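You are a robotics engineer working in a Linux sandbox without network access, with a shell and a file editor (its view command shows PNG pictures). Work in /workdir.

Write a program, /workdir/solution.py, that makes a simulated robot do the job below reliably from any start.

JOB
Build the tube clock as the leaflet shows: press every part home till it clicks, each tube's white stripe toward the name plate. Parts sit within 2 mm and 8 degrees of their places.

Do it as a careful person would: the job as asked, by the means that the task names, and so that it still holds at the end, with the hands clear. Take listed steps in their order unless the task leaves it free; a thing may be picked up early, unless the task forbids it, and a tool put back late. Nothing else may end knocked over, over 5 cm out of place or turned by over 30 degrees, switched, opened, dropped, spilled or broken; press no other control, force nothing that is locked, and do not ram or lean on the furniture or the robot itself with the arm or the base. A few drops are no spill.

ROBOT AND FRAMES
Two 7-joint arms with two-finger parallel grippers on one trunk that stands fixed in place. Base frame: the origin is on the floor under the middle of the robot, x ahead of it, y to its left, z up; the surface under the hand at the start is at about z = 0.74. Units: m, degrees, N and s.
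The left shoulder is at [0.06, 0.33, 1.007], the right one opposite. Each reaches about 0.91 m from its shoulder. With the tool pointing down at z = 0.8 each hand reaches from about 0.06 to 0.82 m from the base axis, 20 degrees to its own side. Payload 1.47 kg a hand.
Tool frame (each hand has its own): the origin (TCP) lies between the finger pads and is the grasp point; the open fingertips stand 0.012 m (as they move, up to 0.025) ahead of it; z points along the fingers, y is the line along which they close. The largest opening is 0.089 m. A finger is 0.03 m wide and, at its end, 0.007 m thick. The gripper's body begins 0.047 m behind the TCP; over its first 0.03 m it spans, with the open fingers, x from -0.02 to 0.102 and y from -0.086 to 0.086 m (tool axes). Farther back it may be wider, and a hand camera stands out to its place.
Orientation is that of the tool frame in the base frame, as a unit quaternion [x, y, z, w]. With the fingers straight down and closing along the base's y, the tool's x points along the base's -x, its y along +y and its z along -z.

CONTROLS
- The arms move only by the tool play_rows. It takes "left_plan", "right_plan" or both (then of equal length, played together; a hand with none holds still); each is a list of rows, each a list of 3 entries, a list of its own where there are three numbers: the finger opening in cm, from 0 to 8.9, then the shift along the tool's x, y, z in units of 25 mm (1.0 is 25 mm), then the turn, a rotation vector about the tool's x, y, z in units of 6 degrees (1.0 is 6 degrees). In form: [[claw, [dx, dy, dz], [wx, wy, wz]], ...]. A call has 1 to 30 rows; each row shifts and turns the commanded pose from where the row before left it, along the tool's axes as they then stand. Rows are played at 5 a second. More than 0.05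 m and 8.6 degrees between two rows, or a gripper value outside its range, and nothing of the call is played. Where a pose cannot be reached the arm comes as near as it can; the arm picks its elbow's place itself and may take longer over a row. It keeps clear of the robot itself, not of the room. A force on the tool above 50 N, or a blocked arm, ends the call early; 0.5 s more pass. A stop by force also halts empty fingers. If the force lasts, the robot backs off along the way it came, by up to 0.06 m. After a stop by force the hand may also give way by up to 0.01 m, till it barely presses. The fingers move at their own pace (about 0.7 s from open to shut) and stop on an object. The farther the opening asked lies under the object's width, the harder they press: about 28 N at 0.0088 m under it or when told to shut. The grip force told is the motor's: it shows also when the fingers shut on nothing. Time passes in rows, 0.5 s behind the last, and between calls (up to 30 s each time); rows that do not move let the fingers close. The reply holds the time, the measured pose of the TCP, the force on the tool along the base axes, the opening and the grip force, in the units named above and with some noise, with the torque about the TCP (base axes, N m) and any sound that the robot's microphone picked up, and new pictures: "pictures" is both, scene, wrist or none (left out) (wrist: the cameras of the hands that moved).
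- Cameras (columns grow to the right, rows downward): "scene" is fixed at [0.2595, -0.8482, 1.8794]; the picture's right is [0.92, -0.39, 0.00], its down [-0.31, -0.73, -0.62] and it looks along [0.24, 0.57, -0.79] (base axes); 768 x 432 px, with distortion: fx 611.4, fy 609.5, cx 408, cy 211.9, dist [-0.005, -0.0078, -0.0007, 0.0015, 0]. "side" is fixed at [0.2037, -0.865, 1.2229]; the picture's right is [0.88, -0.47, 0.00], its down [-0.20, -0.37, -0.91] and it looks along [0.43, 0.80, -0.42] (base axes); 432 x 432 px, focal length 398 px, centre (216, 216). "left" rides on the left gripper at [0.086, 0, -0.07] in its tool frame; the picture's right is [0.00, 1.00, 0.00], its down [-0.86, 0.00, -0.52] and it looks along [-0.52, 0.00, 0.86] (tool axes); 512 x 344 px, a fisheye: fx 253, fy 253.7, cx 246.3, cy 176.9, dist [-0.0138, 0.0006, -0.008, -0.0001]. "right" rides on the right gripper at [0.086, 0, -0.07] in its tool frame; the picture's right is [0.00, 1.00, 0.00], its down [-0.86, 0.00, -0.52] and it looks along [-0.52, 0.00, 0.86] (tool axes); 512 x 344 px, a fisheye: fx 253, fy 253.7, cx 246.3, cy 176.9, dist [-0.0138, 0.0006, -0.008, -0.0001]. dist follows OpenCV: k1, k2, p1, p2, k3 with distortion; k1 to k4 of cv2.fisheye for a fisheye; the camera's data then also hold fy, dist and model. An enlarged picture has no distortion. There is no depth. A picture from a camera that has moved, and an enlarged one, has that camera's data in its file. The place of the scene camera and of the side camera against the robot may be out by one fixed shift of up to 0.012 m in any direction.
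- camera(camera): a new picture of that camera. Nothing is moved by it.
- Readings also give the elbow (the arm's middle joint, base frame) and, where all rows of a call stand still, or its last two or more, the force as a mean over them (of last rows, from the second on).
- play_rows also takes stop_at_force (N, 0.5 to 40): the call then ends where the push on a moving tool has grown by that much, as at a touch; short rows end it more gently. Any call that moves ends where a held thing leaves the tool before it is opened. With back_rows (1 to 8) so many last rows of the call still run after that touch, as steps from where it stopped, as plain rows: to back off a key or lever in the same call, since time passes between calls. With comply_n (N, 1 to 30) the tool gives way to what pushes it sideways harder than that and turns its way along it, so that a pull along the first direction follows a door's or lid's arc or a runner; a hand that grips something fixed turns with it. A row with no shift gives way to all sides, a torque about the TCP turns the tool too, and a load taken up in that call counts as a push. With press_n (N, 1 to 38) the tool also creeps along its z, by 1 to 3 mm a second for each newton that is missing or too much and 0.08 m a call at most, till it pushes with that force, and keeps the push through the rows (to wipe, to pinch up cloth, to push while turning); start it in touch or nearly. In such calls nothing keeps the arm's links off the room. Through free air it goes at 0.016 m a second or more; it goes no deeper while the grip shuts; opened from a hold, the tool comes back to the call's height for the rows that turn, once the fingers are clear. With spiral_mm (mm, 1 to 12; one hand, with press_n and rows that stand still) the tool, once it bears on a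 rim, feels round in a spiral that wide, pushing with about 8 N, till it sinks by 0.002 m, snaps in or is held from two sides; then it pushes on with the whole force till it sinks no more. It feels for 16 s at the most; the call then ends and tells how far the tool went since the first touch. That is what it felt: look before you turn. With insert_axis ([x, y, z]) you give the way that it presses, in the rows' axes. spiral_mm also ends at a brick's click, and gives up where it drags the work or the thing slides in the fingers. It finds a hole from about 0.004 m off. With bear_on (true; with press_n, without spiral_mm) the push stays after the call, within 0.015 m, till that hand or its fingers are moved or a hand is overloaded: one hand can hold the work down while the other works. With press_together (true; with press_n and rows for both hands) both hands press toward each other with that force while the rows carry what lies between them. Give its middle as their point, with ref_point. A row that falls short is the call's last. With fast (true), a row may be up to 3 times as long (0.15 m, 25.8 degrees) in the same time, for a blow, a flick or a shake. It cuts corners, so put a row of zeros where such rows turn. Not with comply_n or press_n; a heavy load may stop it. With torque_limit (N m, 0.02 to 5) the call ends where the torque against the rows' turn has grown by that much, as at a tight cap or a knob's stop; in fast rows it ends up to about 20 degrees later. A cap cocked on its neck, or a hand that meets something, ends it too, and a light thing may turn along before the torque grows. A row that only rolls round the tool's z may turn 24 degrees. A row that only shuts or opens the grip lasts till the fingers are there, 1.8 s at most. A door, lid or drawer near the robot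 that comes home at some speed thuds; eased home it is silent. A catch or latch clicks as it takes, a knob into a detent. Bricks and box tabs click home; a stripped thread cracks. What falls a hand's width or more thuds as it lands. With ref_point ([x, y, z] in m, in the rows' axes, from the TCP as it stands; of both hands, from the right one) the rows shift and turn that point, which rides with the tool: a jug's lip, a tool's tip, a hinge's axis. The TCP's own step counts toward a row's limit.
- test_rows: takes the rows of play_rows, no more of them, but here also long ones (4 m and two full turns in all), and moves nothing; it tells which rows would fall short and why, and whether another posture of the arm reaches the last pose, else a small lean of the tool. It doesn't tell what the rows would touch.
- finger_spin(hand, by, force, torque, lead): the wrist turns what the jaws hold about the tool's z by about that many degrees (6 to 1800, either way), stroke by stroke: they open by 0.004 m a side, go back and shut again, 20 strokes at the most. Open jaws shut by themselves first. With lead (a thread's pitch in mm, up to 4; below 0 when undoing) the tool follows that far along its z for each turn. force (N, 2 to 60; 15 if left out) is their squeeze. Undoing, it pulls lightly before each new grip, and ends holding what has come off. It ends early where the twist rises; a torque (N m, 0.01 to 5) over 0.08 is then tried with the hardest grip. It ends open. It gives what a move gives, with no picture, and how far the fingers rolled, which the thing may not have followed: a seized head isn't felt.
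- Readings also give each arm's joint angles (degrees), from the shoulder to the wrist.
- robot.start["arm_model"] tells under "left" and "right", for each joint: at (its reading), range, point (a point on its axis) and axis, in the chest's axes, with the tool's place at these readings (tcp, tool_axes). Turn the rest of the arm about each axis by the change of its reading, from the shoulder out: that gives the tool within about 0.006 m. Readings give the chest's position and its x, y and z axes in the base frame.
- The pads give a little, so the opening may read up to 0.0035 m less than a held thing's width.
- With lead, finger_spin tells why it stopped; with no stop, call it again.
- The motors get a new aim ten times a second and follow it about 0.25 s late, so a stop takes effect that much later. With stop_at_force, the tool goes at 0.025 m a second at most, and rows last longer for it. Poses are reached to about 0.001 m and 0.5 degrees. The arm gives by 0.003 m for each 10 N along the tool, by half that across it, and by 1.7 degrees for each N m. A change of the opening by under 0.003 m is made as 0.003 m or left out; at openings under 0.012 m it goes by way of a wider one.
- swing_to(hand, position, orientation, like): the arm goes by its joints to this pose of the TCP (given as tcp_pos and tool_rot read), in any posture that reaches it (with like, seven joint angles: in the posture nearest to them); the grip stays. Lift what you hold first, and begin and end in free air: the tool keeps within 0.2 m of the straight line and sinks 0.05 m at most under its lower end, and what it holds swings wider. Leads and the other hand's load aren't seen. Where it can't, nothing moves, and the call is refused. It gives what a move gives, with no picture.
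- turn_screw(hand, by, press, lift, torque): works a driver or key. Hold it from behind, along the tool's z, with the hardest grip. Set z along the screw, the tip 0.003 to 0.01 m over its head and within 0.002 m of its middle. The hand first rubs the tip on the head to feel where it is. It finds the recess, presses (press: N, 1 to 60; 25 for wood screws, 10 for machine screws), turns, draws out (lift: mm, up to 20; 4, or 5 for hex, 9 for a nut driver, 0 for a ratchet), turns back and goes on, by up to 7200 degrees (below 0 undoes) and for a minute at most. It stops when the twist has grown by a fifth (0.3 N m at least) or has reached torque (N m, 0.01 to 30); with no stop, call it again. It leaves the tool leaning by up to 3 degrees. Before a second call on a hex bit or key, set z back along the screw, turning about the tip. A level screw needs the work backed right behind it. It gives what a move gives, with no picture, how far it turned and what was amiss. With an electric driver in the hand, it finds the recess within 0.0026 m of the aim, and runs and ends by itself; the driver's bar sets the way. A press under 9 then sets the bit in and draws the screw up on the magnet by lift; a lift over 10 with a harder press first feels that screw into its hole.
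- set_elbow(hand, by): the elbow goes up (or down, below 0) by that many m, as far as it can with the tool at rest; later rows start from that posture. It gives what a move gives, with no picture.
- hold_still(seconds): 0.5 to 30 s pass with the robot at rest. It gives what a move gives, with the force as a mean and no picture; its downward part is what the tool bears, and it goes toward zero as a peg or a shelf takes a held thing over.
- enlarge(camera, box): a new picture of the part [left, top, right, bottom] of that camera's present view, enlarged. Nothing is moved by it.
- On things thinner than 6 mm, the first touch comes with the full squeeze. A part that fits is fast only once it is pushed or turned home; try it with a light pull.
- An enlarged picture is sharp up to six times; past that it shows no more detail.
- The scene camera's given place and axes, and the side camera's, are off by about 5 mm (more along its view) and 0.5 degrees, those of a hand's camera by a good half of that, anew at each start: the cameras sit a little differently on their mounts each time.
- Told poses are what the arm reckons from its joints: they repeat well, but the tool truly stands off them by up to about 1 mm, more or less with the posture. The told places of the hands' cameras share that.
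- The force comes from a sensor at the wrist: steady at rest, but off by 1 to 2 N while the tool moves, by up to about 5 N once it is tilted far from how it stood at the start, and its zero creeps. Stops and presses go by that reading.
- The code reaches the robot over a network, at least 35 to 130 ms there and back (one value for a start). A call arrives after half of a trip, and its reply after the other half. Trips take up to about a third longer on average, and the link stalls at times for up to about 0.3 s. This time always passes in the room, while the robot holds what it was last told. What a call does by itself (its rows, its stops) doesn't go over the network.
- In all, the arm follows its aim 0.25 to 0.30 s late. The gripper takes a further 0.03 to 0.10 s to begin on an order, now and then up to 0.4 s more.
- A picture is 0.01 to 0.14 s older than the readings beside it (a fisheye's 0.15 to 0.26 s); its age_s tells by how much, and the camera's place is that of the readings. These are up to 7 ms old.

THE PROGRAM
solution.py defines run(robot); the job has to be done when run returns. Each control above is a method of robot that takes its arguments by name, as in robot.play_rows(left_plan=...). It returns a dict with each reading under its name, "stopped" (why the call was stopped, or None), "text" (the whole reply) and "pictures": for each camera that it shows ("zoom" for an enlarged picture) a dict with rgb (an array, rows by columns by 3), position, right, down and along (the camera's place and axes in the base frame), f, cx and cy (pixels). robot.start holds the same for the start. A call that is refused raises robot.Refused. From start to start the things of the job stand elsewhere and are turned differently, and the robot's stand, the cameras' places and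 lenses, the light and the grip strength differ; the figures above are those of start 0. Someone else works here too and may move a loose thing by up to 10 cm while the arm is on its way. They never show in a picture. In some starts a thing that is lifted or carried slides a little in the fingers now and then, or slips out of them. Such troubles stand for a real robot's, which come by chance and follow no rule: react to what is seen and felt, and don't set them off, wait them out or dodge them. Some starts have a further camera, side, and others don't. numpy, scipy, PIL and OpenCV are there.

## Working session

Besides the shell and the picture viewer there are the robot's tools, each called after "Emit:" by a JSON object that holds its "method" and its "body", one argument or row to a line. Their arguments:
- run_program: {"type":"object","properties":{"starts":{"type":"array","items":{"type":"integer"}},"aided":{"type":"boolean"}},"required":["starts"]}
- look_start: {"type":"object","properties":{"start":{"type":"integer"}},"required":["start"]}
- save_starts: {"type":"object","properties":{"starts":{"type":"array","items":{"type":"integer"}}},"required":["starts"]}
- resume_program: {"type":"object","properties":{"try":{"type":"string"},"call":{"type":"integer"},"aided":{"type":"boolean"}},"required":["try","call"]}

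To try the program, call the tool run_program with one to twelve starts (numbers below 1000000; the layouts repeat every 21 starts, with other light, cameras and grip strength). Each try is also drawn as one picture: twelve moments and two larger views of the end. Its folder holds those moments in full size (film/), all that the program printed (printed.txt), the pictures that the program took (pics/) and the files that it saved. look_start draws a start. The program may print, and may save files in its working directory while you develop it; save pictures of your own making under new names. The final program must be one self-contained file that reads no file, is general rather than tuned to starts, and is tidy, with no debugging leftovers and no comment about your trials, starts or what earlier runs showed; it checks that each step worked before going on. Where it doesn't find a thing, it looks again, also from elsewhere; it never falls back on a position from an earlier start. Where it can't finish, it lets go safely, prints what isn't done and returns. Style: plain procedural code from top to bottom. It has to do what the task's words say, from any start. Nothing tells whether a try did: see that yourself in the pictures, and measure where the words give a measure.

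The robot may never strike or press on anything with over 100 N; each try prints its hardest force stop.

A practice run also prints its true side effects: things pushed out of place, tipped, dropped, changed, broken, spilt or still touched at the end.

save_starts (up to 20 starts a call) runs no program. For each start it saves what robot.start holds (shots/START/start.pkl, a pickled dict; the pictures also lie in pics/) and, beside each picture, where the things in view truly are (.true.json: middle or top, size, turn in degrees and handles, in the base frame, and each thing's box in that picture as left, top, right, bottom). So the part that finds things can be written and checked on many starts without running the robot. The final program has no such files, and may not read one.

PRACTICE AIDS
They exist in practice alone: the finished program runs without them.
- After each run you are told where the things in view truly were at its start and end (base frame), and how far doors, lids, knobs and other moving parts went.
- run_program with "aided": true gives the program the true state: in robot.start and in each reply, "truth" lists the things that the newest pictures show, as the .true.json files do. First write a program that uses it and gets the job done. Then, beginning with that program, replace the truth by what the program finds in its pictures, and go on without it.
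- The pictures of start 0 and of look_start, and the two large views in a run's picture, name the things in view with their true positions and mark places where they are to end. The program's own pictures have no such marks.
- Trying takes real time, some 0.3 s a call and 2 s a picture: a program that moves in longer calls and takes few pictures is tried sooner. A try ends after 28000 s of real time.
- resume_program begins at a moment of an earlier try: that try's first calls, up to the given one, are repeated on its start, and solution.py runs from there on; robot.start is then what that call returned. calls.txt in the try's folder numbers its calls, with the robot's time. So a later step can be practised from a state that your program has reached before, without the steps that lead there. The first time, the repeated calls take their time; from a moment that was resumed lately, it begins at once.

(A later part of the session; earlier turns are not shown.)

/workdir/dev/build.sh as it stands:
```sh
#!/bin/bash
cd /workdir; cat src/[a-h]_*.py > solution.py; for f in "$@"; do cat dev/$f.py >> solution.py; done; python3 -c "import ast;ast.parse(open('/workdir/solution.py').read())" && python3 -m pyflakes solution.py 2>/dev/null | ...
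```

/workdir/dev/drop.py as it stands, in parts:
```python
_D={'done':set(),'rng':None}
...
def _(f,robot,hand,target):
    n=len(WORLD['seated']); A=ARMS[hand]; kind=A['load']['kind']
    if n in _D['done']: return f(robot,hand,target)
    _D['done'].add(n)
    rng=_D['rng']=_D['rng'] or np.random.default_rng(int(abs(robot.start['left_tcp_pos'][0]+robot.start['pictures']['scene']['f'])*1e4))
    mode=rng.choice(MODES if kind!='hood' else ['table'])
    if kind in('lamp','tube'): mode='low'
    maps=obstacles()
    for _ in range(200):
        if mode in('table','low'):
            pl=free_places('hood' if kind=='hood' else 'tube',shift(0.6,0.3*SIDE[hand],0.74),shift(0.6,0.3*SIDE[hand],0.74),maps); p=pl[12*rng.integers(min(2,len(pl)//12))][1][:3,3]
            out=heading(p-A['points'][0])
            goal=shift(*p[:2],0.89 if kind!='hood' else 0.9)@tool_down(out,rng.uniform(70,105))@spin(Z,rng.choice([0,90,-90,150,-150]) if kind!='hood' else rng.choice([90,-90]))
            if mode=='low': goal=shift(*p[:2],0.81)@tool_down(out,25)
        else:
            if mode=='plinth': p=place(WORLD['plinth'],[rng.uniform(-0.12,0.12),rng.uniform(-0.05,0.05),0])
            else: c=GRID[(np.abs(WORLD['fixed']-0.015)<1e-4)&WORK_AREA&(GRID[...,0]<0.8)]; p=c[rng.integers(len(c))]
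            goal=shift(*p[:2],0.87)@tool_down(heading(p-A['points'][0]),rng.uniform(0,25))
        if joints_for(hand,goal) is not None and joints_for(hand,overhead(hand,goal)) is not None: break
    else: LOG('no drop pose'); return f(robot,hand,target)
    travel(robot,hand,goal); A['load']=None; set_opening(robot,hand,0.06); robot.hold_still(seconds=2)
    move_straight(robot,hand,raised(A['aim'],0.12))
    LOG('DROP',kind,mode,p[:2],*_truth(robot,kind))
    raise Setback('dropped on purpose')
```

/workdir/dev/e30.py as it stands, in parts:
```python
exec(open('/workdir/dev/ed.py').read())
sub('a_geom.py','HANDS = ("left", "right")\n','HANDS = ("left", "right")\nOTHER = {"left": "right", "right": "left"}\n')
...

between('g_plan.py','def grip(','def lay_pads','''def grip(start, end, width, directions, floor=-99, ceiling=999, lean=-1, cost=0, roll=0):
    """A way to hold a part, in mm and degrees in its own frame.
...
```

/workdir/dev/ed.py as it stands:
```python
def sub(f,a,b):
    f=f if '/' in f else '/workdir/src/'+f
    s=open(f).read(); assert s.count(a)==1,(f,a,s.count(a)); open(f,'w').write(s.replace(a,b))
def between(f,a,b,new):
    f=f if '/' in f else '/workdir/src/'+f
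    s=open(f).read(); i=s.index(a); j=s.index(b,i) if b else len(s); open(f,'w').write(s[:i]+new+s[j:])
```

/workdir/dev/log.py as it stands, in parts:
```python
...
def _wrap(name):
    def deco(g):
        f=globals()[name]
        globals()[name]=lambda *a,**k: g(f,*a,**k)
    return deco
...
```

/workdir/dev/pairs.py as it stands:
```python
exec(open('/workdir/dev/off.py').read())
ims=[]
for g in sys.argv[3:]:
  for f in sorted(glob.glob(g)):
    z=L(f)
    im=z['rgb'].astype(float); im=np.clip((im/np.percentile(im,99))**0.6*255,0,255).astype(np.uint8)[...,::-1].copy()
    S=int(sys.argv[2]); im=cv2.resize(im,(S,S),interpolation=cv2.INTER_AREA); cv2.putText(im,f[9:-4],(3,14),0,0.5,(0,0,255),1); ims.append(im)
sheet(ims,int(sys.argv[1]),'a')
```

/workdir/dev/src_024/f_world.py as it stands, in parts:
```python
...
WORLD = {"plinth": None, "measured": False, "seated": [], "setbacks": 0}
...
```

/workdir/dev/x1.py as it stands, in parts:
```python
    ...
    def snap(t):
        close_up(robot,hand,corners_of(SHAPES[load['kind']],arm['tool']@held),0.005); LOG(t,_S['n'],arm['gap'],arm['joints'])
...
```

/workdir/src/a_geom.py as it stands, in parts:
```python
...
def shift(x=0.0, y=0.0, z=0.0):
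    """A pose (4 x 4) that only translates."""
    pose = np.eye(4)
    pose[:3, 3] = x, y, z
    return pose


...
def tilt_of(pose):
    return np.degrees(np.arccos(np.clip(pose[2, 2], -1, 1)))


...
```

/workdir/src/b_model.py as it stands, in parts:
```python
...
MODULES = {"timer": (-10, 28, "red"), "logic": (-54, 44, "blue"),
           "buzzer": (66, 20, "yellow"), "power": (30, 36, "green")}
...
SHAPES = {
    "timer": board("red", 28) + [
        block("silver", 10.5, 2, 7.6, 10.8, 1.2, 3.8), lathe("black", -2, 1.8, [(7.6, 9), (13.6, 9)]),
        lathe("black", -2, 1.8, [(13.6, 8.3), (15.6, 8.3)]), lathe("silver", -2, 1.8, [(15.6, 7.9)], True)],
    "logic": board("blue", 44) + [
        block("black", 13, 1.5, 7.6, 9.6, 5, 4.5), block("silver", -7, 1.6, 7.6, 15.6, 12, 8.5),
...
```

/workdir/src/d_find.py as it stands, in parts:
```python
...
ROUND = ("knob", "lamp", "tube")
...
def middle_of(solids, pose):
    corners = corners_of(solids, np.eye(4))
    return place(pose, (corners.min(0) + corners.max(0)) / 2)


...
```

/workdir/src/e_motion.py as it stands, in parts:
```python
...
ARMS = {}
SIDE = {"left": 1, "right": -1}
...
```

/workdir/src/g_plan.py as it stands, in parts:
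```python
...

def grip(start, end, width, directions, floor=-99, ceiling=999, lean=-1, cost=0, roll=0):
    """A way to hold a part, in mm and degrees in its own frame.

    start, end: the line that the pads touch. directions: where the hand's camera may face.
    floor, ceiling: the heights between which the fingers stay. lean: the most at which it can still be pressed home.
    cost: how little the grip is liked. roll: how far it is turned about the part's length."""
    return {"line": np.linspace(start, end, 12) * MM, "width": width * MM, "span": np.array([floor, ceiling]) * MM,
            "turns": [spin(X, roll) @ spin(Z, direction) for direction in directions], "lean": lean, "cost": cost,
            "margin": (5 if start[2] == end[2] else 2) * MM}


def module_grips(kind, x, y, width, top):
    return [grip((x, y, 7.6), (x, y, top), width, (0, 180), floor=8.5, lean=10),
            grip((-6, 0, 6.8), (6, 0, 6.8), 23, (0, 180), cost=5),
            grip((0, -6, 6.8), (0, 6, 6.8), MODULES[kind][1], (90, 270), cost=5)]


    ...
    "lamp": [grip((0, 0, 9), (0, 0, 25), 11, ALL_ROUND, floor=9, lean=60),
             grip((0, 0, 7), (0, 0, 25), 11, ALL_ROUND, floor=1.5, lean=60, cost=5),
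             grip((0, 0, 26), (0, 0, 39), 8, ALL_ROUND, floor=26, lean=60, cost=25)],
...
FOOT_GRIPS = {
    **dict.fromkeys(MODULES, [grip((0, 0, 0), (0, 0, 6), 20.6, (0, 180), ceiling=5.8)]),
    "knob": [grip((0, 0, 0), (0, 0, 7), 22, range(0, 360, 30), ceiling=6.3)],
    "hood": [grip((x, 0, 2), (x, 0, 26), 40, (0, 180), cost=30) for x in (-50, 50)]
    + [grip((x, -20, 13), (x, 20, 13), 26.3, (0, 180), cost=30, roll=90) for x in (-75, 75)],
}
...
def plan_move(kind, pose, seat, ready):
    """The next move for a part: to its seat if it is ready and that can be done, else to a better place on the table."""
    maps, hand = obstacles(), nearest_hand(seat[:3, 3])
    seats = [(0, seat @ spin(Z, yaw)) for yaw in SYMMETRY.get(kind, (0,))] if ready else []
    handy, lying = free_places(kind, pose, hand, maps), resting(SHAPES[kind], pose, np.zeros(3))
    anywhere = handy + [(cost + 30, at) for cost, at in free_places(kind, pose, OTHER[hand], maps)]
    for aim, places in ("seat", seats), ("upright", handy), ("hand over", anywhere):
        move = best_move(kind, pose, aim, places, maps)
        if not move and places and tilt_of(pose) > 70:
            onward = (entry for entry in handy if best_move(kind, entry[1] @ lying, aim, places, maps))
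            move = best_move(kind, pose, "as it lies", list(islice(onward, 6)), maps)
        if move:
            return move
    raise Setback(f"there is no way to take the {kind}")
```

```bash
cd /workdir; python3 - <<'E'
exec(open('/workdir/dev/ed.py').read())
sub('g_plan.py','floor=-99, ceiling=999','floor=1.5, ceiling=999')
sub('g_plan.py','ALL_ROUND, floor=1.5, lean=60, cost=5','ALL_ROUND, lean=60, cost=5')
sub('g_plan.py','(0, 180), ceiling=5.8)','(0, 180), floor=-99, ceiling=5.8)')
sub('g_plan.py','range(0, 360, 30), ceiling=6.3)','range(0, 360, 30), floor=-99, ceiling=6.3)')
sub('g_plan.py','40, (0, 180), cost=30) for','40, (0, 180), floor=-99) for')
sub('g_plan.py','26.3, (0, 180), cost=30, roll=90)','26.3, (0, 180), floor=-99, roll=90)')
sub('g_plan.py','''    for aim, places in ("seat", seats), ("upright", handy), ("hand over", anywhere):''','''    for aim, places in ("seat", seats), ("upright", handy if tilt_of(pose) < 140 else []), ("hand over", anywhere):''')
E
(python3 dev/p2.py runs/010_start36 1 timer logic hood > /tmp/a.txt 2>&1 &  python3 dev/p2.py runs/010_start36 2 knob power buzzer > /tmp/b.txt 2>&1; wait); cat /tmp/a.txt /tmp/b.txt
```

```text
timer [180   0   0]: | 0.60,0.31 l-h0 r-s0 | 0.62,0.34 l-h0 r-s0 | 0.77,0.04 l-h35 r-s0 | 0.85,0.27 l-h30 r-s0
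timer [110   0   0]: | 0.53,0.27 FAIL | 0.77,-0.46 FAIL | 0.43,0.44 FAIL | 0.40,0.36 FAIL
timer [-110    0    0]: | 0.76,0.08 FAIL | 0.55,0.55 l-a15 l-u25 r-s0 | 0.45,0.47 l-u25 r-s0 | 0.60,-0.53 r-u25 r-s0
timer [  0 105   0]: | 0.81,0.39 FAIL | 0.49,0.36 l-u20 r-s0 | 0.41,0.48 l-u20 r-s0 | 0.53,-0.32 r-u20 r-s0
timer [   0 -105    0]: | 0.74,-0.09 r-a20 r-u20 r-s0 | 0.85,0.41 l-h25 r-s0 | 0.83,-0.53 FAIL | 0.53,0.17 r-u20 r-s0
logic [180   0   0]: | 0.58,-0.38 r-h0 r-s0 | 0.62,0.41 l-h0 r-s0 | 0.60,-0.32 r-h0 r-s0 | 0.75,0.16 l-h10 r-s0
logic [110   0   0]: | 0.59,-0.33 FAIL | 0.41,-0.51 FAIL | 0.57,-0.55 FAIL | 0.41,0.51 FAIL
logic [-110    0    0]: | 0.50,-0.28 l-u25 r-s0 | 0.67,-0.52 r-a15 r-u25 r-s0 | 0.66,-0.51 r-u25 r-s0 | 0.62,0.47 l-a15 l-u25 r-s0
logic [  0 105   0]: | 0.41,-0.50 r-u45 r-s0 | 0.46,-0.50 r-u45 r-s0 | 0.74,0.42 l-a5 l-u45 r-s0 | 0.75,0.04 l-a35 r-u25 r-s0
logic [   0 -105    0]: | 0.56,-0.46 r-u25 r-s0 | 0.48,-0.55 r-u20 r-s0 | 0.70,0.33 l-u25 r-s0 | 0.78,-0.49 r-a35 r-u20 r-s0
hood [90  0  0]: | 0.68,0.54 l-h0 r-s0 | 0.60,0.36 l-h0 r-s0 | 0.60,0.35 l-h0 r-s0 | 0.71,0.42 l-h0 r-s0
hood [180   0   0]: | 0.64,0.48 l-h0 r-s0 | 0.58,0.51 l-h0 r-s0 | 0.87,-0.50 FAIL | 0.87,0.39 l-h25 r-s0
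knob [ 0 90  0]: | 0.77,0.52 l-u16 r-s0 | 0.52,-0.46 r-u10 r-s0 | 0.59,0.34 l-u10 r-s0 | 0.43,0.02 l-u5 r-s0
knob [  0 180   0]: | 0.87,0.44 l-h40 r-s0 | 0.48,0.53 l-h0 r-s0 | 0.49,-0.50 r-h0 r-s0 | 0.70,-0.50 r-h0 r-s0
power [180   0   0]: | 0.74,0.11 l-h0 r-s0 | 0.59,-0.36 r-h0 r-s0 | 0.50,0.53 l-h0 l-s0 | 0.69,-0.16 r-h0 r-s0
power [110   0   0]: | 0.57,-0.46 FAIL | 0.57,-0.48 FAIL | 0.66,0.41 FAIL | 0.62,-0.47 FAIL
power [-110    0    0]: | 0.86,0.41 FAIL | 0.55,0.33 l-u25 l-s0 | 0.65,0.50 l-u25 l-s0 | 0.71,-0.17 r-u25 r-s0
power [  0 105   0]: | 0.85,0.33 l-a35 r-u35 r-s0 | 0.49,-0.28 r-u40 r-s0 | 0.61,0.51 l-u35 l-s0 | 0.78,-0.25 r-u35 r-s0
power [   0 -105    0]: | 0.67,-0.01 r-a20 r-u20 r-s0 | 0.62,0.46 l-u20 l-s0 | 0.49,0.23 l-u20 l-s0 | 0.59,-0.37 r-u20 r-s0
buzzer [180   0   0]: | 0.42,0.02 l-h0 r-s0 | 0.77,0.12 r-h45 l-s0 | 0.69,-0.19 r-h0 r-s0 | 0.55,0.28 l-h0 r-s0
buzzer [110   0   0]: | 0.52,0.19 FAIL | 0.43,0.44 FAIL | 0.66,0.36 FAIL | 0.60,0.30 FAIL
buzzer [-110    0    0]: | 0.59,-0.37 r-u25 r-s0 | 0.57,-0.55 r-u25 r-s0 | 0.44,-0.24 r-u25 r-s0 | 0.75,-0.49 r-a15 r-u25 r-s0
buzzer [  0 105   0]: | 0.87,-0.45 FAIL | 0.47,-0.52 r-u20 r-s0 | 0.46,0.18 l-u20 l-s0 | 0.44,0.51 l-u20 l-s0
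buzzer [   0 -105    0]: | 0.57,-0.53 r-u20 r-s0 | 0.43,0.02 l-u20 l-s0 | 0.68,0.42 l-a10 l-u20 l-s0 | 0.68,-0.51 r-a10 r-u20 r-s0
```

```bash
cd /workdir; python3 - <<'E'
exec(open('/workdir/dev/ed.py').read())
between('g_plan.py','def module_grips','GRIPS = {','''def module_grips(kind, x, y, width, top):
    """A module is pressed home by its tallest component, and can be moved by the edges of its board too."""
    length = MODULES[kind][1]
    return [grip((x, y, 7.6), (x, y, top), width, (0, 180), floor=8.5, lean=10),
            grip((1 - length / 2, 0, 6.8), (length / 2 - 1, 0, 6.8), 23, (0, 180), cost=8),
            grip((0, -10.5, 6.8), (0, 10.5, 6.8), length, (90, 270), cost=8)]


''')
E
(python3 dev/p2.py runs/010_start36 3 timer logic > /tmp/a.txt 2>&1 &  python3 dev/p2.py runs/010_start36 4 power buzzer > /tmp/b.txt 2>&1; wait); cat /tmp/a.txt /tmp/b.txt
```

```text
timer [180   0   0]: | 0.76,0.07 FAIL | 0.43,0.43 l-h0 r-s0 | 0.79,-0.47 r-h25 r-s0 | 0.66,-0.00 l-h0 r-s0
timer [110   0   0]: | 0.68,0.28 FAIL | 0.60,0.35 l-u30 r-s0 | 0.40,0.38 l-u30 r-s0 | 0.44,-0.49 r-u30 r-s0
timer [-110    0    0]: | 0.58,-0.48 r-u25 r-s0 | 0.59,0.54 l-u25 r-s0 | 0.74,-0.50 r-u30 r-s0 | 0.85,-0.53 FAIL
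timer [  0 105   0]: | 0.69,0.30 l-u30 r-s0 | 0.71,0.45 l-a20 l-u30 r-s0 | 0.42,0.06 l-u25 r-s0 | 0.86,0.40 FAIL
timer [   0 -105    0]: | 0.41,0.45 l-u30 r-s0 | 0.80,-0.46 r-a20 r-u20 r-s0 | 0.48,0.21 r-u30 r-s0 | 0.75,0.44 l-a20 l-u30 r-s0
logic [180   0   0]: | 0.63,0.42 l-h0 r-s0 | 0.57,-0.49 r-h0 r-s0 | 0.63,0.47 l-h0 r-s0 | 0.83,0.27 l-h25 r-s0
logic [110   0   0]: | 0.52,0.52 l-u30 r-s0 | 0.54,0.36 FAIL | 0.70,-0.17 r-u30 r-s0 | 0.50,0.19 r-u30 r-s0
logic [-110    0    0]: | 0.39,0.53 l-u30 r-s0 | 0.71,0.49 l-u30 r-s0 | 0.85,-0.46 FAIL | 0.74,0.16 l-u30 r-s0
logic [  0 105   0]: | 0.67,-0.15 r-u45 r-s0 | 0.78,0.15 l-u45 r-s0 | 0.57,-0.49 r-u45 r-s0 | 0.46,0.43 l-u45 r-s0
logic [   0 -105    0]: | 0.68,-0.20 r-u20 r-s0 | 0.79,0.40 l-h35 r-s0 | 0.58,-0.39 r-u20 r-s0 | 0.58,0.26 l-u25 r-s0
power [180   0   0]: | 0.73,0.15 l-h5 r-s0 | 0.84,0.29 l-h30 r-s0 | 0.86,0.38 l-h40 r-s0 | 0.42,0.06 l-h0 l-s0
power [110   0   0]: | 0.68,0.45 FAIL | 0.76,0.45 l-u30 l-s0 | 0.50,0.53 l-u30 l-s0 | 0.64,-0.51 r-u30 r-s0
power [-110    0    0]: | 0.81,0.44 FAIL | 0.59,0.52 l-a15 l-u30 r-s0 | 0.83,0.39 FAIL | 0.57,-0.36 r-u25 r-s0
power [  0 105   0]: | 0.66,-0.17 r-u35 r-s0 | 0.47,0.49 l-u35 l-s0 | 0.58,-0.54 r-u40 r-s0 | 0.84,-0.45 r-a35 r-u35 r-s0
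power [   0 -105    0]: | 0.63,-0.53 r-a10 r-u20 r-s0 | 0.61,0.37 l-u20 l-s0 | 0.56,-0.35 r-u20 r-s0 | 0.85,0.40 FAIL
buzzer [180   0   0]: | 0.47,-0.49 r-h0 r-s0 | 0.63,0.29 l-h0 r-s0 | 0.63,0.39 l-h0 r-s0 | 0.66,-0.14 r-h0 r-s0
buzzer [110   0   0]: | 0.40,0.29 r-u30 l-s0 | 0.61,0.48 l-u30 l-s0 | 0.56,0.51 l-u30 l-s0 | 0.50,-0.54 r-u30 r-s0
buzzer [-110    0    0]: | 0.64,0.39 l-u30 r-s0 | 0.48,0.50 l-u25 r-s0 | 0.86,0.43 l-u35 r-s0 | 0.47,0.47 l-u25 r-s0
buzzer [  0 105   0]: | 0.45,0.38 l-u20 l-s0 | 0.80,-0.46 FAIL | 0.47,0.49 l-u20 l-s0 | 0.41,0.34 r-u25 l-s0
buzzer [   0 -105    0]: | 0.42,-0.53 r-u20 r-s0 | 0.76,0.48 l-a20 l-u20 l-s0 | 0.54,-0.48 r-u30 r-s0 | 0.56,-0.30 r-u20 r-s0
```

```bash
cd /workdir; python3 - <<'E'
exec(open('/workdir/dev/ed.py').read())
sub('/workdir/dev/drop.py',"shift(0.6,0.3*SIDE[hand],0.74),shift(0.6,0.3*SIDE[hand],0.74),maps)","shift(0.6,0.3*SIDE[hand],0.74),hand,maps)")
open('/workdir/dev/drop.py','a').write('''
@_wrap('find_part')
def _(f,robot,kind):
    if kind in ROUND and len(WORLD['seated']) in _D['done']:
        T=[t for t in robot.camera(camera='scene').get('truth') or [] if KIND.get(t['name'])==kind]
        T0=[t for t in robot.start['truth'] if KIND.get(t['name'])==kind]
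        still=[t for t in T if any(np.hypot(*(np.array(t['centre'])-u['centre'])[:2])<0.005 for u in T0)]
        F=WORLD['finds'][kind]; F[:]=[e for e in F if all(np.hypot(*(middle_of(SHAPES[kind],e[1])-t['centre'])[:2])>0.015 for t in still)]
    return f(robot,kind)
@_wrap('hand_over')
def _(f,robot,move):
    r=f(robot,move); LOG('  PLAN handed over gap %.1f'%(1000*ARMS[r['hand']]['gap'])); return r
''')
E
dev/build.sh log skip judge drop
```

```text
1604 solution.py
```

Emit:
{"method": "run_program", "body": {
  "starts": [3,9,12,13],
  "aided": true
}}

```text
start 3: the program ran to its end; ended at 1768 s after 1062 calls; force stops 0; side effects: none; picture: runs/025_start3/film.png
truly, at the start (base frame, m): clock plinth middle [0.464, 0.061, 0.76], turned -125.0 degrees; logic module middle [0.623, 0.422, 0.748], turned 106.0 degrees; timer module middle [0.474, 0.383, 0.748], turned 118.0 degrees; power module middle [0.443, 0.269, 0.75], turned -169.0 degrees; buzzer module middle [0.488, 0.329, 0.749], turned -84.0 degrees; smoked hood middle [0.505, -0.244, 0.753], turned 151.0 degrees; brass knob middle [0.801, 0.314, 0.748], turned -5.0 degrees; brass knob middle [0.663, -0.11, 0.748], turned 58.0 degrees; dot lamp middle [0.722, -0.016, 0.762], turned 143.0 degrees; dot lamp middle [0.6, -0.338, 0.762], turned -160.0 degrees; glow tube middle [0.673, 0.145, 0.771], turned -161.0 degrees; glow tube middle [0.735, 0.295, 0.771], turned -27.0 degrees; glow tube middle [0.59, 0.287, 0.771], turned -48.0 degrees; glow tube middle [0.65, 0.03, 0.771], turned 125.0 degrees; glow tube middle [0.656, -0.025, 0.771], turned 108.0 degrees; glow tube middle [0.77, -0.253, 0.771], turned 24.0 degrees
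truly, at the end (base frame, m): clock plinth middle [0.464, 0.061, 0.76], turned -125.0 degrees; logic module middle [0.516, 0.09, 0.772], turned -125.0 degrees; timer module middle [0.491, 0.054, 0.772], turned -124.0 degrees; power module middle [0.469, 0.022, 0.773], turned -126.0 degrees; buzzer module middle [0.448, -0.008, 0.772], turned -125.0 degrees; smoked hood middle [0.669, -0.291, 0.766], turned -76.0 degrees; brass knob middle [0.568, 0.379, 0.748], turned -101.0 degrees; brass knob middle [0.663, -0.11, 0.748], turned 58.0 degrees; dot lamp middle [0.722, -0.016, 0.762], turned 143.0 degrees; dot lamp middle [0.589, -0.374, 0.745], turned 29.0 degrees; glow tube middle [0.673, 0.145, 0.771], turned -161.0 degrees; glow tube middle [0.735, 0.295, 0.771], turned -27.0 degrees; glow tube middle [0.587, 0.256, 0.75], turned 4.0 degrees; glow tube middle [0.65, 0.03, 0.771], turned 125.0 degrees; glow tube middle [0.656, -0.025, 0.771], turned 108.0 degrees; glow tube middle [0.77, -0.253, 0.771], turned 24.0 degrees
Setback: dropped on purpose
Setback: dropped on purpose
Setback: the fingers did not get the logic
Setback: dropped on purpose
Setback: dropped on purpose
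Setback: dropped on purpose
Setback: the fingers met something at the hood
Setback: dropped on purpose
Setback: the plinth could not be measured
Setback: the plinth could not be measured
Setback: the plinth could not be measured
Setback: the plinth could not be measured
Setback: the plinth could not be measured
Setback: the plinth could not be measured
Setback: the plinth could not be measured
Not done: knob, knob, lamp, tube

start 9: the program ran to its end; ended at 2504 s after 1451 calls; force stops 0; side effects: none; picture: runs/025_start9/film.png
truly, at the start (base frame, m): clock plinth middle [0.517, 0.03, 0.76], turned 157.0 degrees; logic module middle [0.64, 0.455, 0.748], turned -3.0 degrees; timer module middle [0.714, 0.514, 0.748], turned -159.0 degrees; power module middle [0.506, 0.176, 0.75], turned 13.0 degrees; buzzer module middle [0.579, 0.472, 0.749], turned 11.0 degrees; smoked hood middle [0.456, -0.188, 0.753], turned 1.0 degrees; brass knob middle [0.695, 0.134, 0.748], turned -56.0 degrees; brass knob middle [0.794, -0.243, 0.748], turned -126.0 degrees; dot lamp middle [0.674, 0.238, 0.762], turned 21.0 degrees; dot lamp middle [0.727, -0.001, 0.762], turned -179.0 degrees; glow tube middle [0.55, 0.559, 0.771], turned -175.0 degrees; glow tube middle [0.626, 0.34, 0.771], turned 102.0 degrees; glow tube middle [0.609, 0.213, 0.771], turned 48.0 degrees; glow tube middle [0.77, -0.036, 0.771], turned 164.0 degrees; glow tube middle [0.569, -0.113, 0.771], turned 127.0 degrees; glow tube middle [0.654, -0.242, 0.771], turned 10.0 degrees
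truly, at the end (base frame, m): clock plinth middle [0.517, 0.03, 0.76], turned 157.0 degrees; logic module middle [0.557, -0.014, 0.772], turned 158.0 degrees; timer module middle [0.516, 0.003, 0.772], turned 158.0 degrees; power module middle [0.46, 0.202, 0.75], turned 60.0 degrees; buzzer module middle [0.446, 0.032, 0.772], turned 157.0 degrees; smoked hood middle [0.728, -0.536, 0.753], turned -39.0 degrees; brass knob middle [0.419, 0.577, 0.748], turned 6.0 degrees; brass knob middle [0.488, -0.316, 0.751], turned -84.0 degrees; dot lamp middle [0.674, 0.238, 0.762], turned 21.0 degrees; dot lamp middle [0.567, 0.039, 0.786], turned -126.0 degrees; glow tube middle [0.55, 0.559, 0.771], turned -175.0 degrees; glow tube middle [0.621, 0.016, 0.795], turned 157.0 degrees; glow tube middle [0.61, 0.213, 0.771], turned 48.0 degrees; glow tube middle [0.77, -0.036, 0.771], turned 164.0 degrees; glow tube middle [0.569, -0.113, 0.771], turned 127.0 degrees; glow tube middle [0.654, -0.242, 0.771], turned 10.0 degrees
Setback: dropped on purpose
Setback: the timer slipped
Setback: dropped on purpose
Setback: dropped on purpose
Setback: the fingers did not get the power
Setback: dropped on purpose
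Setback: dropped on purpose
Setback: the hood did not click in
Setback: dropped on purpose
Setback: the fingers did not get the knob
Setback: no knob is where it was seen
Setback: dropped on purpose
Setback: dropped on purpose
Setback: dropped on purpose
Setback: the right arm was held up: it fell short
The clock is built.

start 12: the program ran to its end; ended at 2199 s after 1306 calls; force stops 0; side effects: none; picture: runs/025_start12/film.png
truly, at the start (base frame, m): clock plinth middle [0.53, -0.056, 0.76], turned -85.0 degrees; logic module middle [0.739, -0.067, 0.748], turned -45.0 degrees; timer module middle [0.585, 0.328, 0.748], turned -174.0 degrees; power module middle [0.418, 0.126, 0.75], turned -154.0 degrees; buzzer module middle [0.558, 0.279, 0.749], turned 160.0 degrees; smoked hood middle [0.506, -0.411, 0.753], turned 170.0 degrees; brass knob middle [0.56, -0.316, 0.748], turned -178.0 degrees; brass knob middle [0.732, 0.116, 0.748], turned 116.0 degrees; dot lamp middle [0.553, 0.423, 0.762], turned 133.0 degrees; dot lamp middle [0.439, -0.306, 0.762], turned 44.0 degrees; glow tube middle [0.863, 0.34, 0.771], turned -134.0 degrees; glow tube middle [0.509, 0.163, 0.771], turned 77.0 degrees; glow tube middle [0.827, 0.199, 0.771], turned 118.0 degrees; glow tube middle [0.749, -0.393, 0.771], turned -29.0 degrees; glow tube middle [0.674, 0.042, 0.771], turned 75.0 degrees; glow tube middle [0.659, -0.436, 0.771], turned 123.0 degrees
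truly, at the end (base frame, m): clock plinth middle [0.529, -0.057, 0.76], turned -85.0 degrees; logic module middle [0.55, 0.0, 0.772], turned -85.0 degrees; timer module middle [0.554, -0.044, 0.772], turned -85.0 degrees; power module middle [0.558, -0.084, 0.773], turned -85.0 degrees; buzzer module middle [0.561, -0.12, 0.772], turned -85.0 degrees; smoked hood middle [0.555, -0.054, 0.777], turned 95.0 degrees; brass knob middle [0.653, -0.401, 0.751], turned -146.0 degrees; brass knob middle [0.545, 0.053, 0.777], turned -54.0 degrees; dot lamp middle [0.498, -0.016, 0.786], turned -146.0 degrees; dot lamp middle [0.439, -0.306, 0.762], turned 44.0 degrees; glow tube middle [0.863, 0.34, 0.771], turned -134.0 degrees; glow tube middle [0.509, 0.163, 0.771], turned 77.0 degrees; glow tube middle [0.493, 0.041, 0.795], turned -85.0 degrees; glow tube middle [0.749, -0.393, 0.771], turned -29.0 degrees; glow tube middle [0.674, 0.042, 0.771], turned 75.0 degrees; glow tube middle [0.659, -0.436, 0.771], turned 123.0 degrees
Setback: dropped on purpose
Setback: dropped on purpose
Setback: the logic slipped
Setback: dropped on purpose
Setback: dropped on purpose
Setback: dropped on purpose
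Setback: dropped on purpose
Setback: the knob slipped
Setback: no knob is where it was seen
Setback: dropped on purpose
Setback: dropped on purpose
Setback: dropped on purpose
The clock is built.

start 13: the program ran to its end; ended at 2163 s after 1286 calls; force stops 0; side effects: none; picture: runs/025_start13/film.png
truly, at the start (base frame, m): clock plinth middle [0.448, 0.057, 0.76], turned -61.0 degrees; logic module middle [0.477, 0.373, 0.748], turned 68.0 degrees; timer module middle [0.511, 0.524, 0.748], turned 7.0 degrees; power module middle [0.746, 0.419, 0.75], turned -27.0 degrees; buzzer module middle [0.732, 0.142, 0.749], turned -10.0 degrees; smoked hood middle [0.583, -0.205, 0.753], turned -79.0 degrees; brass knob middle [0.751, -0.259, 0.748], turned -160.0 degrees; brass knob middle [0.455, 0.238, 0.748], turned 168.0 degrees; dot lamp middle [0.747, 0.184, 0.762], turned -128.0 degrees; dot lamp middle [0.462, -0.266, 0.762], turned 106.0 degrees; glow tube middle [0.633, 0.193, 0.771], turned -82.0 degrees; glow tube middle [0.638, 0.498, 0.771], turned -72.0 degrees; glow tube middle [0.684, 0.162, 0.771], turned 36.0 degrees; glow tube middle [0.76, -0.051, 0.771], turned -34.0 degrees; glow tube middle [0.592, 0.186, 0.771], turned -4.0 degrees; glow tube middle [0.516, -0.118, 0.771], turned 59.0 degrees
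truly, at the end (base frame, m): clock plinth middle [0.447, 0.057, 0.76], turned -61.0 degrees; logic module middle [0.444, 0.117, 0.772], turned -61.0 degrees; timer module middle [0.465, 0.079, 0.772], turned -61.0 degrees; power module middle [0.484, 0.044, 0.773], turned -61.0 degrees; buzzer module middle [0.502, 0.012, 0.772], turned -61.0 degrees; smoked hood middle [0.47, 0.07, 0.777], turned -61.0 degrees; brass knob middle [0.742, -0.439, 0.751], turned -156.0 degrees; brass knob middle [0.578, 0.284, 0.748], turned 165.0 degrees; dot lamp middle [0.403, 0.082, 0.786], turned 83.0 degrees; dot lamp middle [0.462, -0.266, 0.762], turned 106.0 degrees; glow tube middle [0.375, 0.132, 0.795], turned -61.0 degrees; glow tube middle [0.638, 0.499, 0.771], turned -70.0 degrees; glow tube middle [0.684, 0.162, 0.771], turned 36.0 degrees; glow tube middle [0.76, -0.051, 0.771], turned -34.0 degrees; glow tube middle [0.592, 0.186, 0.771], turned -4.0 degrees; glow tube middle [0.516, -0.118, 0.771], turned 59.0 degrees
Setback: dropped on purpose
Setback: dropped on purpose
Setback: no logic is where it was seen
Setback: dropped on purpose
Setback: dropped on purpose
Setback: dropped on purpose
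Setback: dropped on purpose
Setback: the fingers did not get the knob
Setback: no knob is where it was seen
Setback: dropped on purpose
Setback: dropped on purpose
Setback: dropped on purpose
The clock is built.
```

```bash
cd /workdir; cat > dev/dl.sh <<'E'
#!/bin/bash
# drop log: from each DROP to the next PUSH
for d in /workdir/runs/$1; do echo "## ${d##*/}"; awk '/DROP/{on=1} on&&/DROP|ident|PLAN|TRUE|!!!|SKIP|SWUNG|PUSH/{print} /PUSH.*snap|SKIP/{on=0}' $d/log.txt | grep -v "on purpose" | sed -E 's/grasp \[.*\]//; s/([0-9]{3})\.[0-9]*( |\])/\1\2/g; s/ +/ /g; s/Setback//; s/^ ?[0-9.]+ //; s/PUSH.*snap.*/CLICK/; s/\([-0-9.]*,[-0-9.]*\)//g; s/yaw /y/; s/tilt /t/; s/ident /i/; s/PLAN [a-z]* /P /; s/ [0-9.]+s$//; s/TRUE after set_down/TRUE/; s/slant /s/' | tr '\n' ';' | sed 's/;DROP/\nDROP/g'; echo; done
E
dev/dl.sh '025_*'
```

```text
## 025_start12
DROP timer table [0.65 0.42] (0.663,0.411 z0 t180 y25);i1.08 #26 [663 411 755 ] y22 t180;i0.98 #27 [663 411 755 ] y22 t180;P left s0 w21 hand over [ 0.4 -0.12] t0;P over gap 17.5;TRUE (0.402,-0.116 z0 t0 y-120);i1.07 #32 [ 401 -115 740 ] y-120 t0;i1.09 #33 [ 401 -115 740 ] y-119 t0;P left s0 w18 seat;CLICK
DROP logic table [ 0.5 -0.53] (0.597,-0.484 z0 t180 y14);i1.22 #49 [ 598 -483 755] y11 t180;i1.06 #50 [ 598 -482 755 ] y12 t180;P right s0 w21 hand over [ 0.4 -0.12] t0;P over gap 17.2;TRUE (0.400,-0.120 z0 t0 y-30);i1.16 #55 [ 400 -119 740 ] y-30 t0;i1.13 #56 [ 400 -119 740 ] y-30 t0;P left s0 w17 seat;!!!!! ('the logic slipped');i1.14 #67 [ 399 -118 740 ] y-30 t0;i1.19 #68 [ 399 -118 740 ] y-30 t0;P right s0 w17 seat;CLICK
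DROP buzzer table [0.65 0.42] (0.644,0.473 z0 t180 y4);i1.16 #87 [644 473 757] y6 t180;i1.11 #88 [643 473 757 ] y6 t180;P left s0 w21 hand over [ 0.4 -0.11] t0;P over gap 16.0;TRUE (0.400,-0.112 z0 t0 y-60);i1.23 #93 [ 400 -112 740 ] y-60 t0;i1.22 #94 [ 400 -112 740 ] y-60 t0;P left s0 w16 seat;CLICK
DROP power table [ 0.62 -0.52] (0.599,-0.565 z-1 t177 y-51);i0.93 #110 [ 596 -563 758 ] y127 t180;i1.00 #111 [ 599 -565 758 ] y-51 t180;P right s0 w21 hand over [ 0.4 -0.12] t0;P over gap 22.6;TRUE (0.402,-0.119 z0 t0 y-31);i1.14 #116 [ 401 -119 740 ] y-31 t0;i1.18 #117 [ 401 -119 740 ] y-31 t0;P right s0 w17 seat;CLICK
DROP hood table [ 0.51 -0.45] (0.516,-0.455 z243 t73 y-105);i1.43 #133 [ 634 -604 740 ] y29 t0;i1.30 #134 [ 634 -604 740 ] y29 t0;P right s0 w40 seat;CLICK
DROP knob table [0.56 0.3 ] (0.560,-0.316 z0 t0 y-178) (0.573,0.311 z233 t77 y94);i0.63 #150 [705 351 740 ] y-4 t0;i0.72 #151 [707 350 740 ] y3 t0;P left s5 w22 seat;!!!!! ('the knob slipped');i1.57 #162 [749 334 740 ] y-8 t0;i1.53 #163 [749 334 740 ] y-8 t0;P left s5 w22 seat;CLICK
DROP knob table [ 0.57 -0.43] (0.653,-0.401 z-2 t90 y-146) (0.545,0.053 z30 t0 y-54);i0.85 #191 [ 654 -401 740 ] y4 t0;i0.81 #192 [ 653 -400 740 ] y4 t0;P right s0 w22 seat;!!!!! ('the fingers met something at the knob');SKIP ('knob', np.float64(0.108))
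DROP lamp low [0.56 0.3 ] (0.546,0.305 z-2 t91 y81);i1.23 #205 [567 300 745] y-10 t90;i1.22 #206 [566 301 745] y170 t90;P left s40 w11 seat;CLICK
DROP tube low [0.62 0.41] (0.606,0.402 z-6 t92 y-87);i0.79 #227 [635 406 750] y7 t88;i0.57 #228 [634 405 750 ] y7 t88;P left s43 w18 upright [0.63 0.41] t0;TRUE;i0.92 #232 [631 410 740 ] y-8 t0;i1.13 #233 [632 410 740 ] y-8 t0;P left s0 w18 seat;CLICK;
## 025_start13
DROP timer table [0.56 0.3 ] (0.573,0.387 z0 t0 y-10);i1.13 #26 [573 387 740 ] y-11 t0;i1.14 #27 [572 387 740 ] y-11 t0;P left s0 w18 seat;CLICK
DROP logic table [0.56 0.42] (0.653,0.471 z-2 t16 y119);i0.91 #43 [650 468 740 ] y129 t0;i0.26 #44 [652 474 746] y121 t22;i0.88 #45 [650 469 740 ] y129 t0;i0.29 #46 [650 469 740 ] y129 t0;i-0.54 #47 [516 -31.14 777] y144 t110;i-0.33 #48 [761 -52.56 740 ] y-6 t0;i-0.41 #49 [734 144 754] y108 t110;i-1.08 #50 [ 742 -259 740 ] y-172 t0;!!!!! ('no logic is where it was seen');i0.29 #59 [653 466 740 ] y125 t0;i0.42 #60 [651 473 745] y121 t19;P left s14 w23 upright [0.58 0.45] t0;TRUE (0.576,0.449 z0 t0 y-150);i1.16 #64 [575 449 740 ] y-151 t0;i1.23 #65 [575 449 740 ] y-151 t0;P left s0 w17 seat;CLICK
DROP buzzer table [0.56 0.3 ] (0.584,0.375 z0 t0 y179);i0.12 #83 [461 237 752 ] y-19 t105;i-0.11 #84 [456 243 757 ] y-32 t153;i0.07 #85 [ 745 -253 752] y131 t105;i-0.08 #86 [ 753 -261 757 ] y-91 t180;i1.33 #87 [583 375 740 ] y178 t0;i1.32 #88 [583 375 740 ] y178 t0;P left s5 w16 seat;CLICK
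DROP power table [0.56 0.3 ] (0.628,0.339 z-1 t177 y-41);i0.96 #104 [627 339 758] y-38 t180;i0.97 #105 [627 340 758 ] y-42 t180;P left s5 w21 hand over [0.61 0.1 ] t0;P over gap 16.7;TRUE (0.615,0.103 z0 t0 y60);i1.27 #110 [614 103 740 ] y59 t0;i1.12 #111 [614 103 740 ] y59 t0;P left s0 w17 seat;CLICK
DROP hood table [ 0.64 -0.49] (0.647,-0.491 z244 t76 y75);i1.16 #127 [ 660 -602 740 ] y110 t0;i1.21 #128 [ 660 -602 740 ] y110 t0;P right s0 w40 seat;CLICK
DROP knob table [ 0.66 -0.4 ] (0.739,-0.435 z-5 t90 y-154) (0.455,0.238 z0 t0 y168);i1.32 #144 [ 740 -435 740 ] y2 t0;i0.76 #145 [ 739 -435 740 ] y10 t0;P right s5 w22 seat;!!!!! ('the fingers did not get the knob');i0.96 #155 [ 739 -438 740 ] y-4 t0;i0.78 #156 [ 740 -436 740 ] y-6 t0;P right s5 w22 seat;PUSH knob r 8:10.9 w9:10.5 w9:10.4 2:10.5;PUSH knob r 8:10.3 w9:10.3 w9:10.3 2:10.3;PUSH knob r 8:10.5 w9:10.0 w9:10.0 2:10.0;!!!!! ('the knob did not click in');SKIP ('knob', np.float64(-0.108))
DROP knob table [0.56 0.3 ] (0.742,-0.439 z-4 t90 y-156) (0.578,0.284 z0 t0 y165);i0.10 #189 [577 285 740 ] y8 t0;i0.73 #190 [544 277 789] y0 t0;P left s0 w22 upright [ 0.45 -0.16] t0;!!!!! ('the knob has moved');SKIP ('knob', np.float64(0.108))
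DROP lamp low [0.56 0.42] (0.539,0.415 z-2 t90 y-78);i1.12 #203 [559 420 745] y-169 t90;i1.16 #204 [558 420 745] y-168 t90;P left s0 w11 as it lies [0.57 0.43] t90;TRUE (0.557,0.421 z-2 t91 y-47);i0.93 #208 [573 435 745] y43 t90;i1.04 #209 [573 434 745] y-139 t90;P left s55 w11 seat;CLICK
DROP tube low [0.49 0.26] (0.471,0.265 z-6 t92 y-103);i0.80 #227 [501 261 750] y-12 t88;i0.47 #228 [499 260 750] y-8 t88;P right s38 w18 upright [0.49 0.26] t0;TRUE;i1.07 #232 [485 262 740 ] y-9 t0;i1.18 #233 [486 262 740 ] y-10 t0;P left s0 w18 seat;CLICK;
## 025_start3
DROP timer table [0.6 0.53] (0.569,0.486 z0 t0 y-39);i1.15 #26 [568 486 740 ] y-39 t0;i1.07 #27 [568 486 740 ] y-39 t0;P left s0 w18 seat;CLICK
DROP logic table [0.57 0.39] (0.626,0.311 z0 t180 y-101);i1.11 #43 [626 310 755] y-104 t180;i1.09 #44 [626 312 755] y-102 t180;P right s45 w21 hand over [0.57 0.38] t0;P over gap 17.3;SWUNG logic;TRUE (0.566,0.378 z0 t0 y30);i1.39 #49 [566 378 740 ] y30 t0;i1.31 #50 [565 378 740 ] y30 t0;P left s0 w17 seat;!!!!! ('the fingers did not get the logic');i1.20 #60 [552 313 740 ] y30 t0;i1.21 #61 [552 313 740 ] y30 t0;P left s0 w17 seat;CLICK
DROP buzzer table [0.63 0.46] (0.539,0.507 z-2 t103 y180);i0.00 #77 [795 320 752] y-36 t105;i-0.08 #78 [795 314 757 ] y80 t144;i0.81 #79 [530 507 752] y-175 t105;i0.90 #80 [530 507 751] y-179 t105;P left s20 w23 upright [ 0.56 -0.04] t25;TRUE (0.560,-0.039 z0 t0 y30);i1.24 #84 [560 -39. 740 ] y30 t0;i1.29 #85 [560 -39. 740 ] y30 t0;P left s0 w16 seat;CLICK
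DROP power table [0.56 0.36] (0.607,0.222 z-5 t115 y-139);i0.76 #101 [613 215 753] y-140 t110;i0.59 #102 [612 216 754] y-139 t115;P left s36 w36 upright [0.5 0.28] t25;TRUE (0.496,0.282 z0 t0 y178);i1.40 #106 [496 282 740 ] y177 t0;i1.34 #107 [496 282 740 ] y177 t0;P left s0 w17 seat;CLICK
DROP hood table [ 0.5 -0.23] (0.510,-0.229 z242 t71 y-77);i1.13 #123 [ 672 -294 760 ] y-72 t90;i1.06 #124 [ 648 -305 760 ] y108 t90;P right s5 w26 hand over [0.53 0.44] t0;!!!!! ('the fingers met something at the hood');i0.87 #134 [ 664 -309 740 ] y108 t0;i0.89 #135 [ 652 -299 760 ] y112 t90;P right s5 w26 hand over [0.53 0.44] t0;!!!!! ('the fingers met something at the hood');SKIP ('hood', np.float64(0.0))
DROP knob table [0.56 0.36] (0.568,0.379 z0 t0 y-101) (0.663,-0.110 z0 t0 y58);!!!!! in survey ('the plinth could not be measured');!!!!! in survey ('the plinth could not be measured');!!!!! in survey ('the plinth could not be measured');!!!!! in survey ('the plinth could not be measured');!!!!! in survey ('the plinth could not be measured');!!!!! in survey ('the plinth could not be measured');!!!!! in survey ('the plinth could not be measured');
## 025_start9
DROP timer table [0.54 0.29] (0.584,0.236 z0 t180 y-173);i1.18 #26 [583 236 755] y-174 t180;i1.04 #27 [583 236 755] y-174 t180;P left s5 w21 hand over [ 0.44 -0.08] t0;P over gap 17.6;!!!!! ('the timer slipped');i1.18 #39 [356 -24. 755 ] y104 t180;i1.02 #40 [356 -24. 755 ] y102 t180;P right s0 w21 hand over [ 0.4 -0.07] t0;P over gap 17.6;TRUE (0.400,-0.068 z0 t0 y0);i1.33 #45 [399 -67.86 740 ] y1 t0;i1.17 #46 [399 -68.72 740 ] y1 t0;P right s0 w18 seat;CLICK
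DROP logic table [0.5 0.41] (0.535,0.349 z0 t180 y178);i1.28 #62 [535 348 755 ] y-3 t180;i1.16 #63 [535 348 755 ] y-2 t180;P left s0 w21 hand over [ 0.4 -0.07] t0;P over gap 16.9;TRUE (0.404,-0.069 z0 t0 y60);i1.29 #68 [403 -69.08 740 ] y60 t0;i1.19 #69 [403 -69.09 740 ] y60 t0;P left s0 w17 seat;CLICK
DROP buzzer table [0.57 0.42] (0.585,0.505 z0 t0 y159);i0.07 #85 [699 133 752 ] y-15 t105;i-0.20 #86 [695 138 757 ] y-74 t180;i0.04 #87 [ 784 -241 752] y158 t105;i-0.07 #88 [ 787 -241 757] y83 t147;i1.34 #89 [583 504 740 ] y160 t0;i1.27 #90 [584 505 740 ] y160 t0;P left s0 w16 seat;CLICK
DROP power table [0.54 0.29] (0.616,0.248 z-1 t177 y-83);i1.05 #117 [615 247 758] y-83 t180;i0.86 #118 [615 247 758 ] y-82 t180;P left s5 w21 hand over [0.46 0.2 ] t0;P over gap 17.3;!!!!! ('the power slipped');SKIP ('power', np.float64(0.03))
DROP hood table [ 0.63 -0.4 ] (0.645,-0.403 z247 t87 y83);i0.76 #134 [ 723 -534 740 ] y141 t0;i1.10 #135 [ 721 -535 740 ] y141 t0;P right s0 w40 seat;PUSH hood r 8:14.8 w9:14.1 w9:14.1 2:15.6;PUSH hood r 8:14.3 w9:14.3 w9:14.3 2:15.5;PUSH hood r 8:14.6 w9:14.1 w9:14.0 2:15.3;!!!!! ('the hood did not click in');TRUE (0.725,-0.536 z0 t180 y-39);i0.56 #153 [ 726 -535 740 ] y141 t0;i1.09 #154 [ 724 -536 740 ] y141 t0;P right s10 w40 seat;PUSH hood r 8:12.3 w9:12.3 w9:12.4 2:12.1;PUSH hood r 8:12.0 w9:11.9 w9:11.8 2:12.2;PUSH hood r 8:11.9 w9:12.0 w9:12.0 2:12.3;!!!!! ('the hood did not click in');SKIP ('hood', np.float64(0.0))
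DROP knob table [0.57 0.42] (0.574,0.418 z230 t74 y-91) (0.794,-0.243 z0 t0 y-126);i1.07 #175 [419 624 740 ] y-4 t0;i0.72 #176 [419 624 740 ] y-4 t0;P left s0 w22 seat;!!!!! ('the fingers did not get the knob');i0.65 #186 [422 625 740 ] y-7 t0;i0.84 #187 [420 629 740 ] y-8 t0;P left s0 w22 seat;!!!!! ('the fingers did not get the knob');SKIP ('knob', np.float64(-0.108))
DROP knob table [ 0.59 -0.31] (0.422,0.626 z-4 t90 y-66) (0.488,-0.316 z-4 t90 y-84);i-0.48 #212 [455 195 755 ] y-12 t180;i0.63 #213 [423 623 740 ] y-0 t0;i0.82 #214 [422 626 740 ] y3 t0;P left s5 w22 seat;!!!!! ('the knob slipped');SKIP ('knob', np.float64(0.108))
DROP lamp low [ 0.54 -0.21] (0.520,-0.215 z-2 t91 y125);i1.07 #228 [ 537 -201 745] y37 t90;i1.04 #229 [ 536 -202 745] y-142 t90;P left s30 w11 seat;CLICK
DROP tube low [0.47 0.3 ] (0.459,0.304 z-6 t92 y-98);i0.79 #246 [489 301 750] y-5 t88;i0.68 #247 [489 301 750 ] y-5 t88;P right s48 w18 upright [0.49 0.3 ] t0;!!!!! ('the right arm was held up: it fell short');i0.68 #256 [488 301 750] y-4 t88;i0.66 #257 [489 301 750] y-5 t88;P right s38 w18 upright [0.49 0.3 ] t0;TRUE;i1.22 #261 [489 302 740 ] y1 t0;i1.16 #262 [489 301 740 ] y-4 t0;i1.05 #263 [490 301 740 ] y-5 t0;P left s0 w18 seat;CLICK;
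```

```bash
cd /workdir; python3 dev/pairs.py 8 200 'runs/025_start12/15[01]_ex*' 'runs/025_start12/19[12]_ex*' 'runs/025_start13/14[45]_ex*' 'runs/025_start13/15[56]_ex*' 'runs/025_start13/189_ex*' 'runs/025_start13/190_ex*' 'runs/025_start9/17[56]_ex*' 'runs/025_start9/18[67]_ex*' 'runs/025_start9/21[34]_ex*'; cp v/a.png v/b.png;  python3 dev/pairs.py 4 400 'runs/025_start9/13[45]_ex*' 'runs/025_start9/15[34]_ex*' 'runs/025_start12/13[34]_ex*' 'runs/025_start3/12[34]_ex*'
```

```text
(no output)
```

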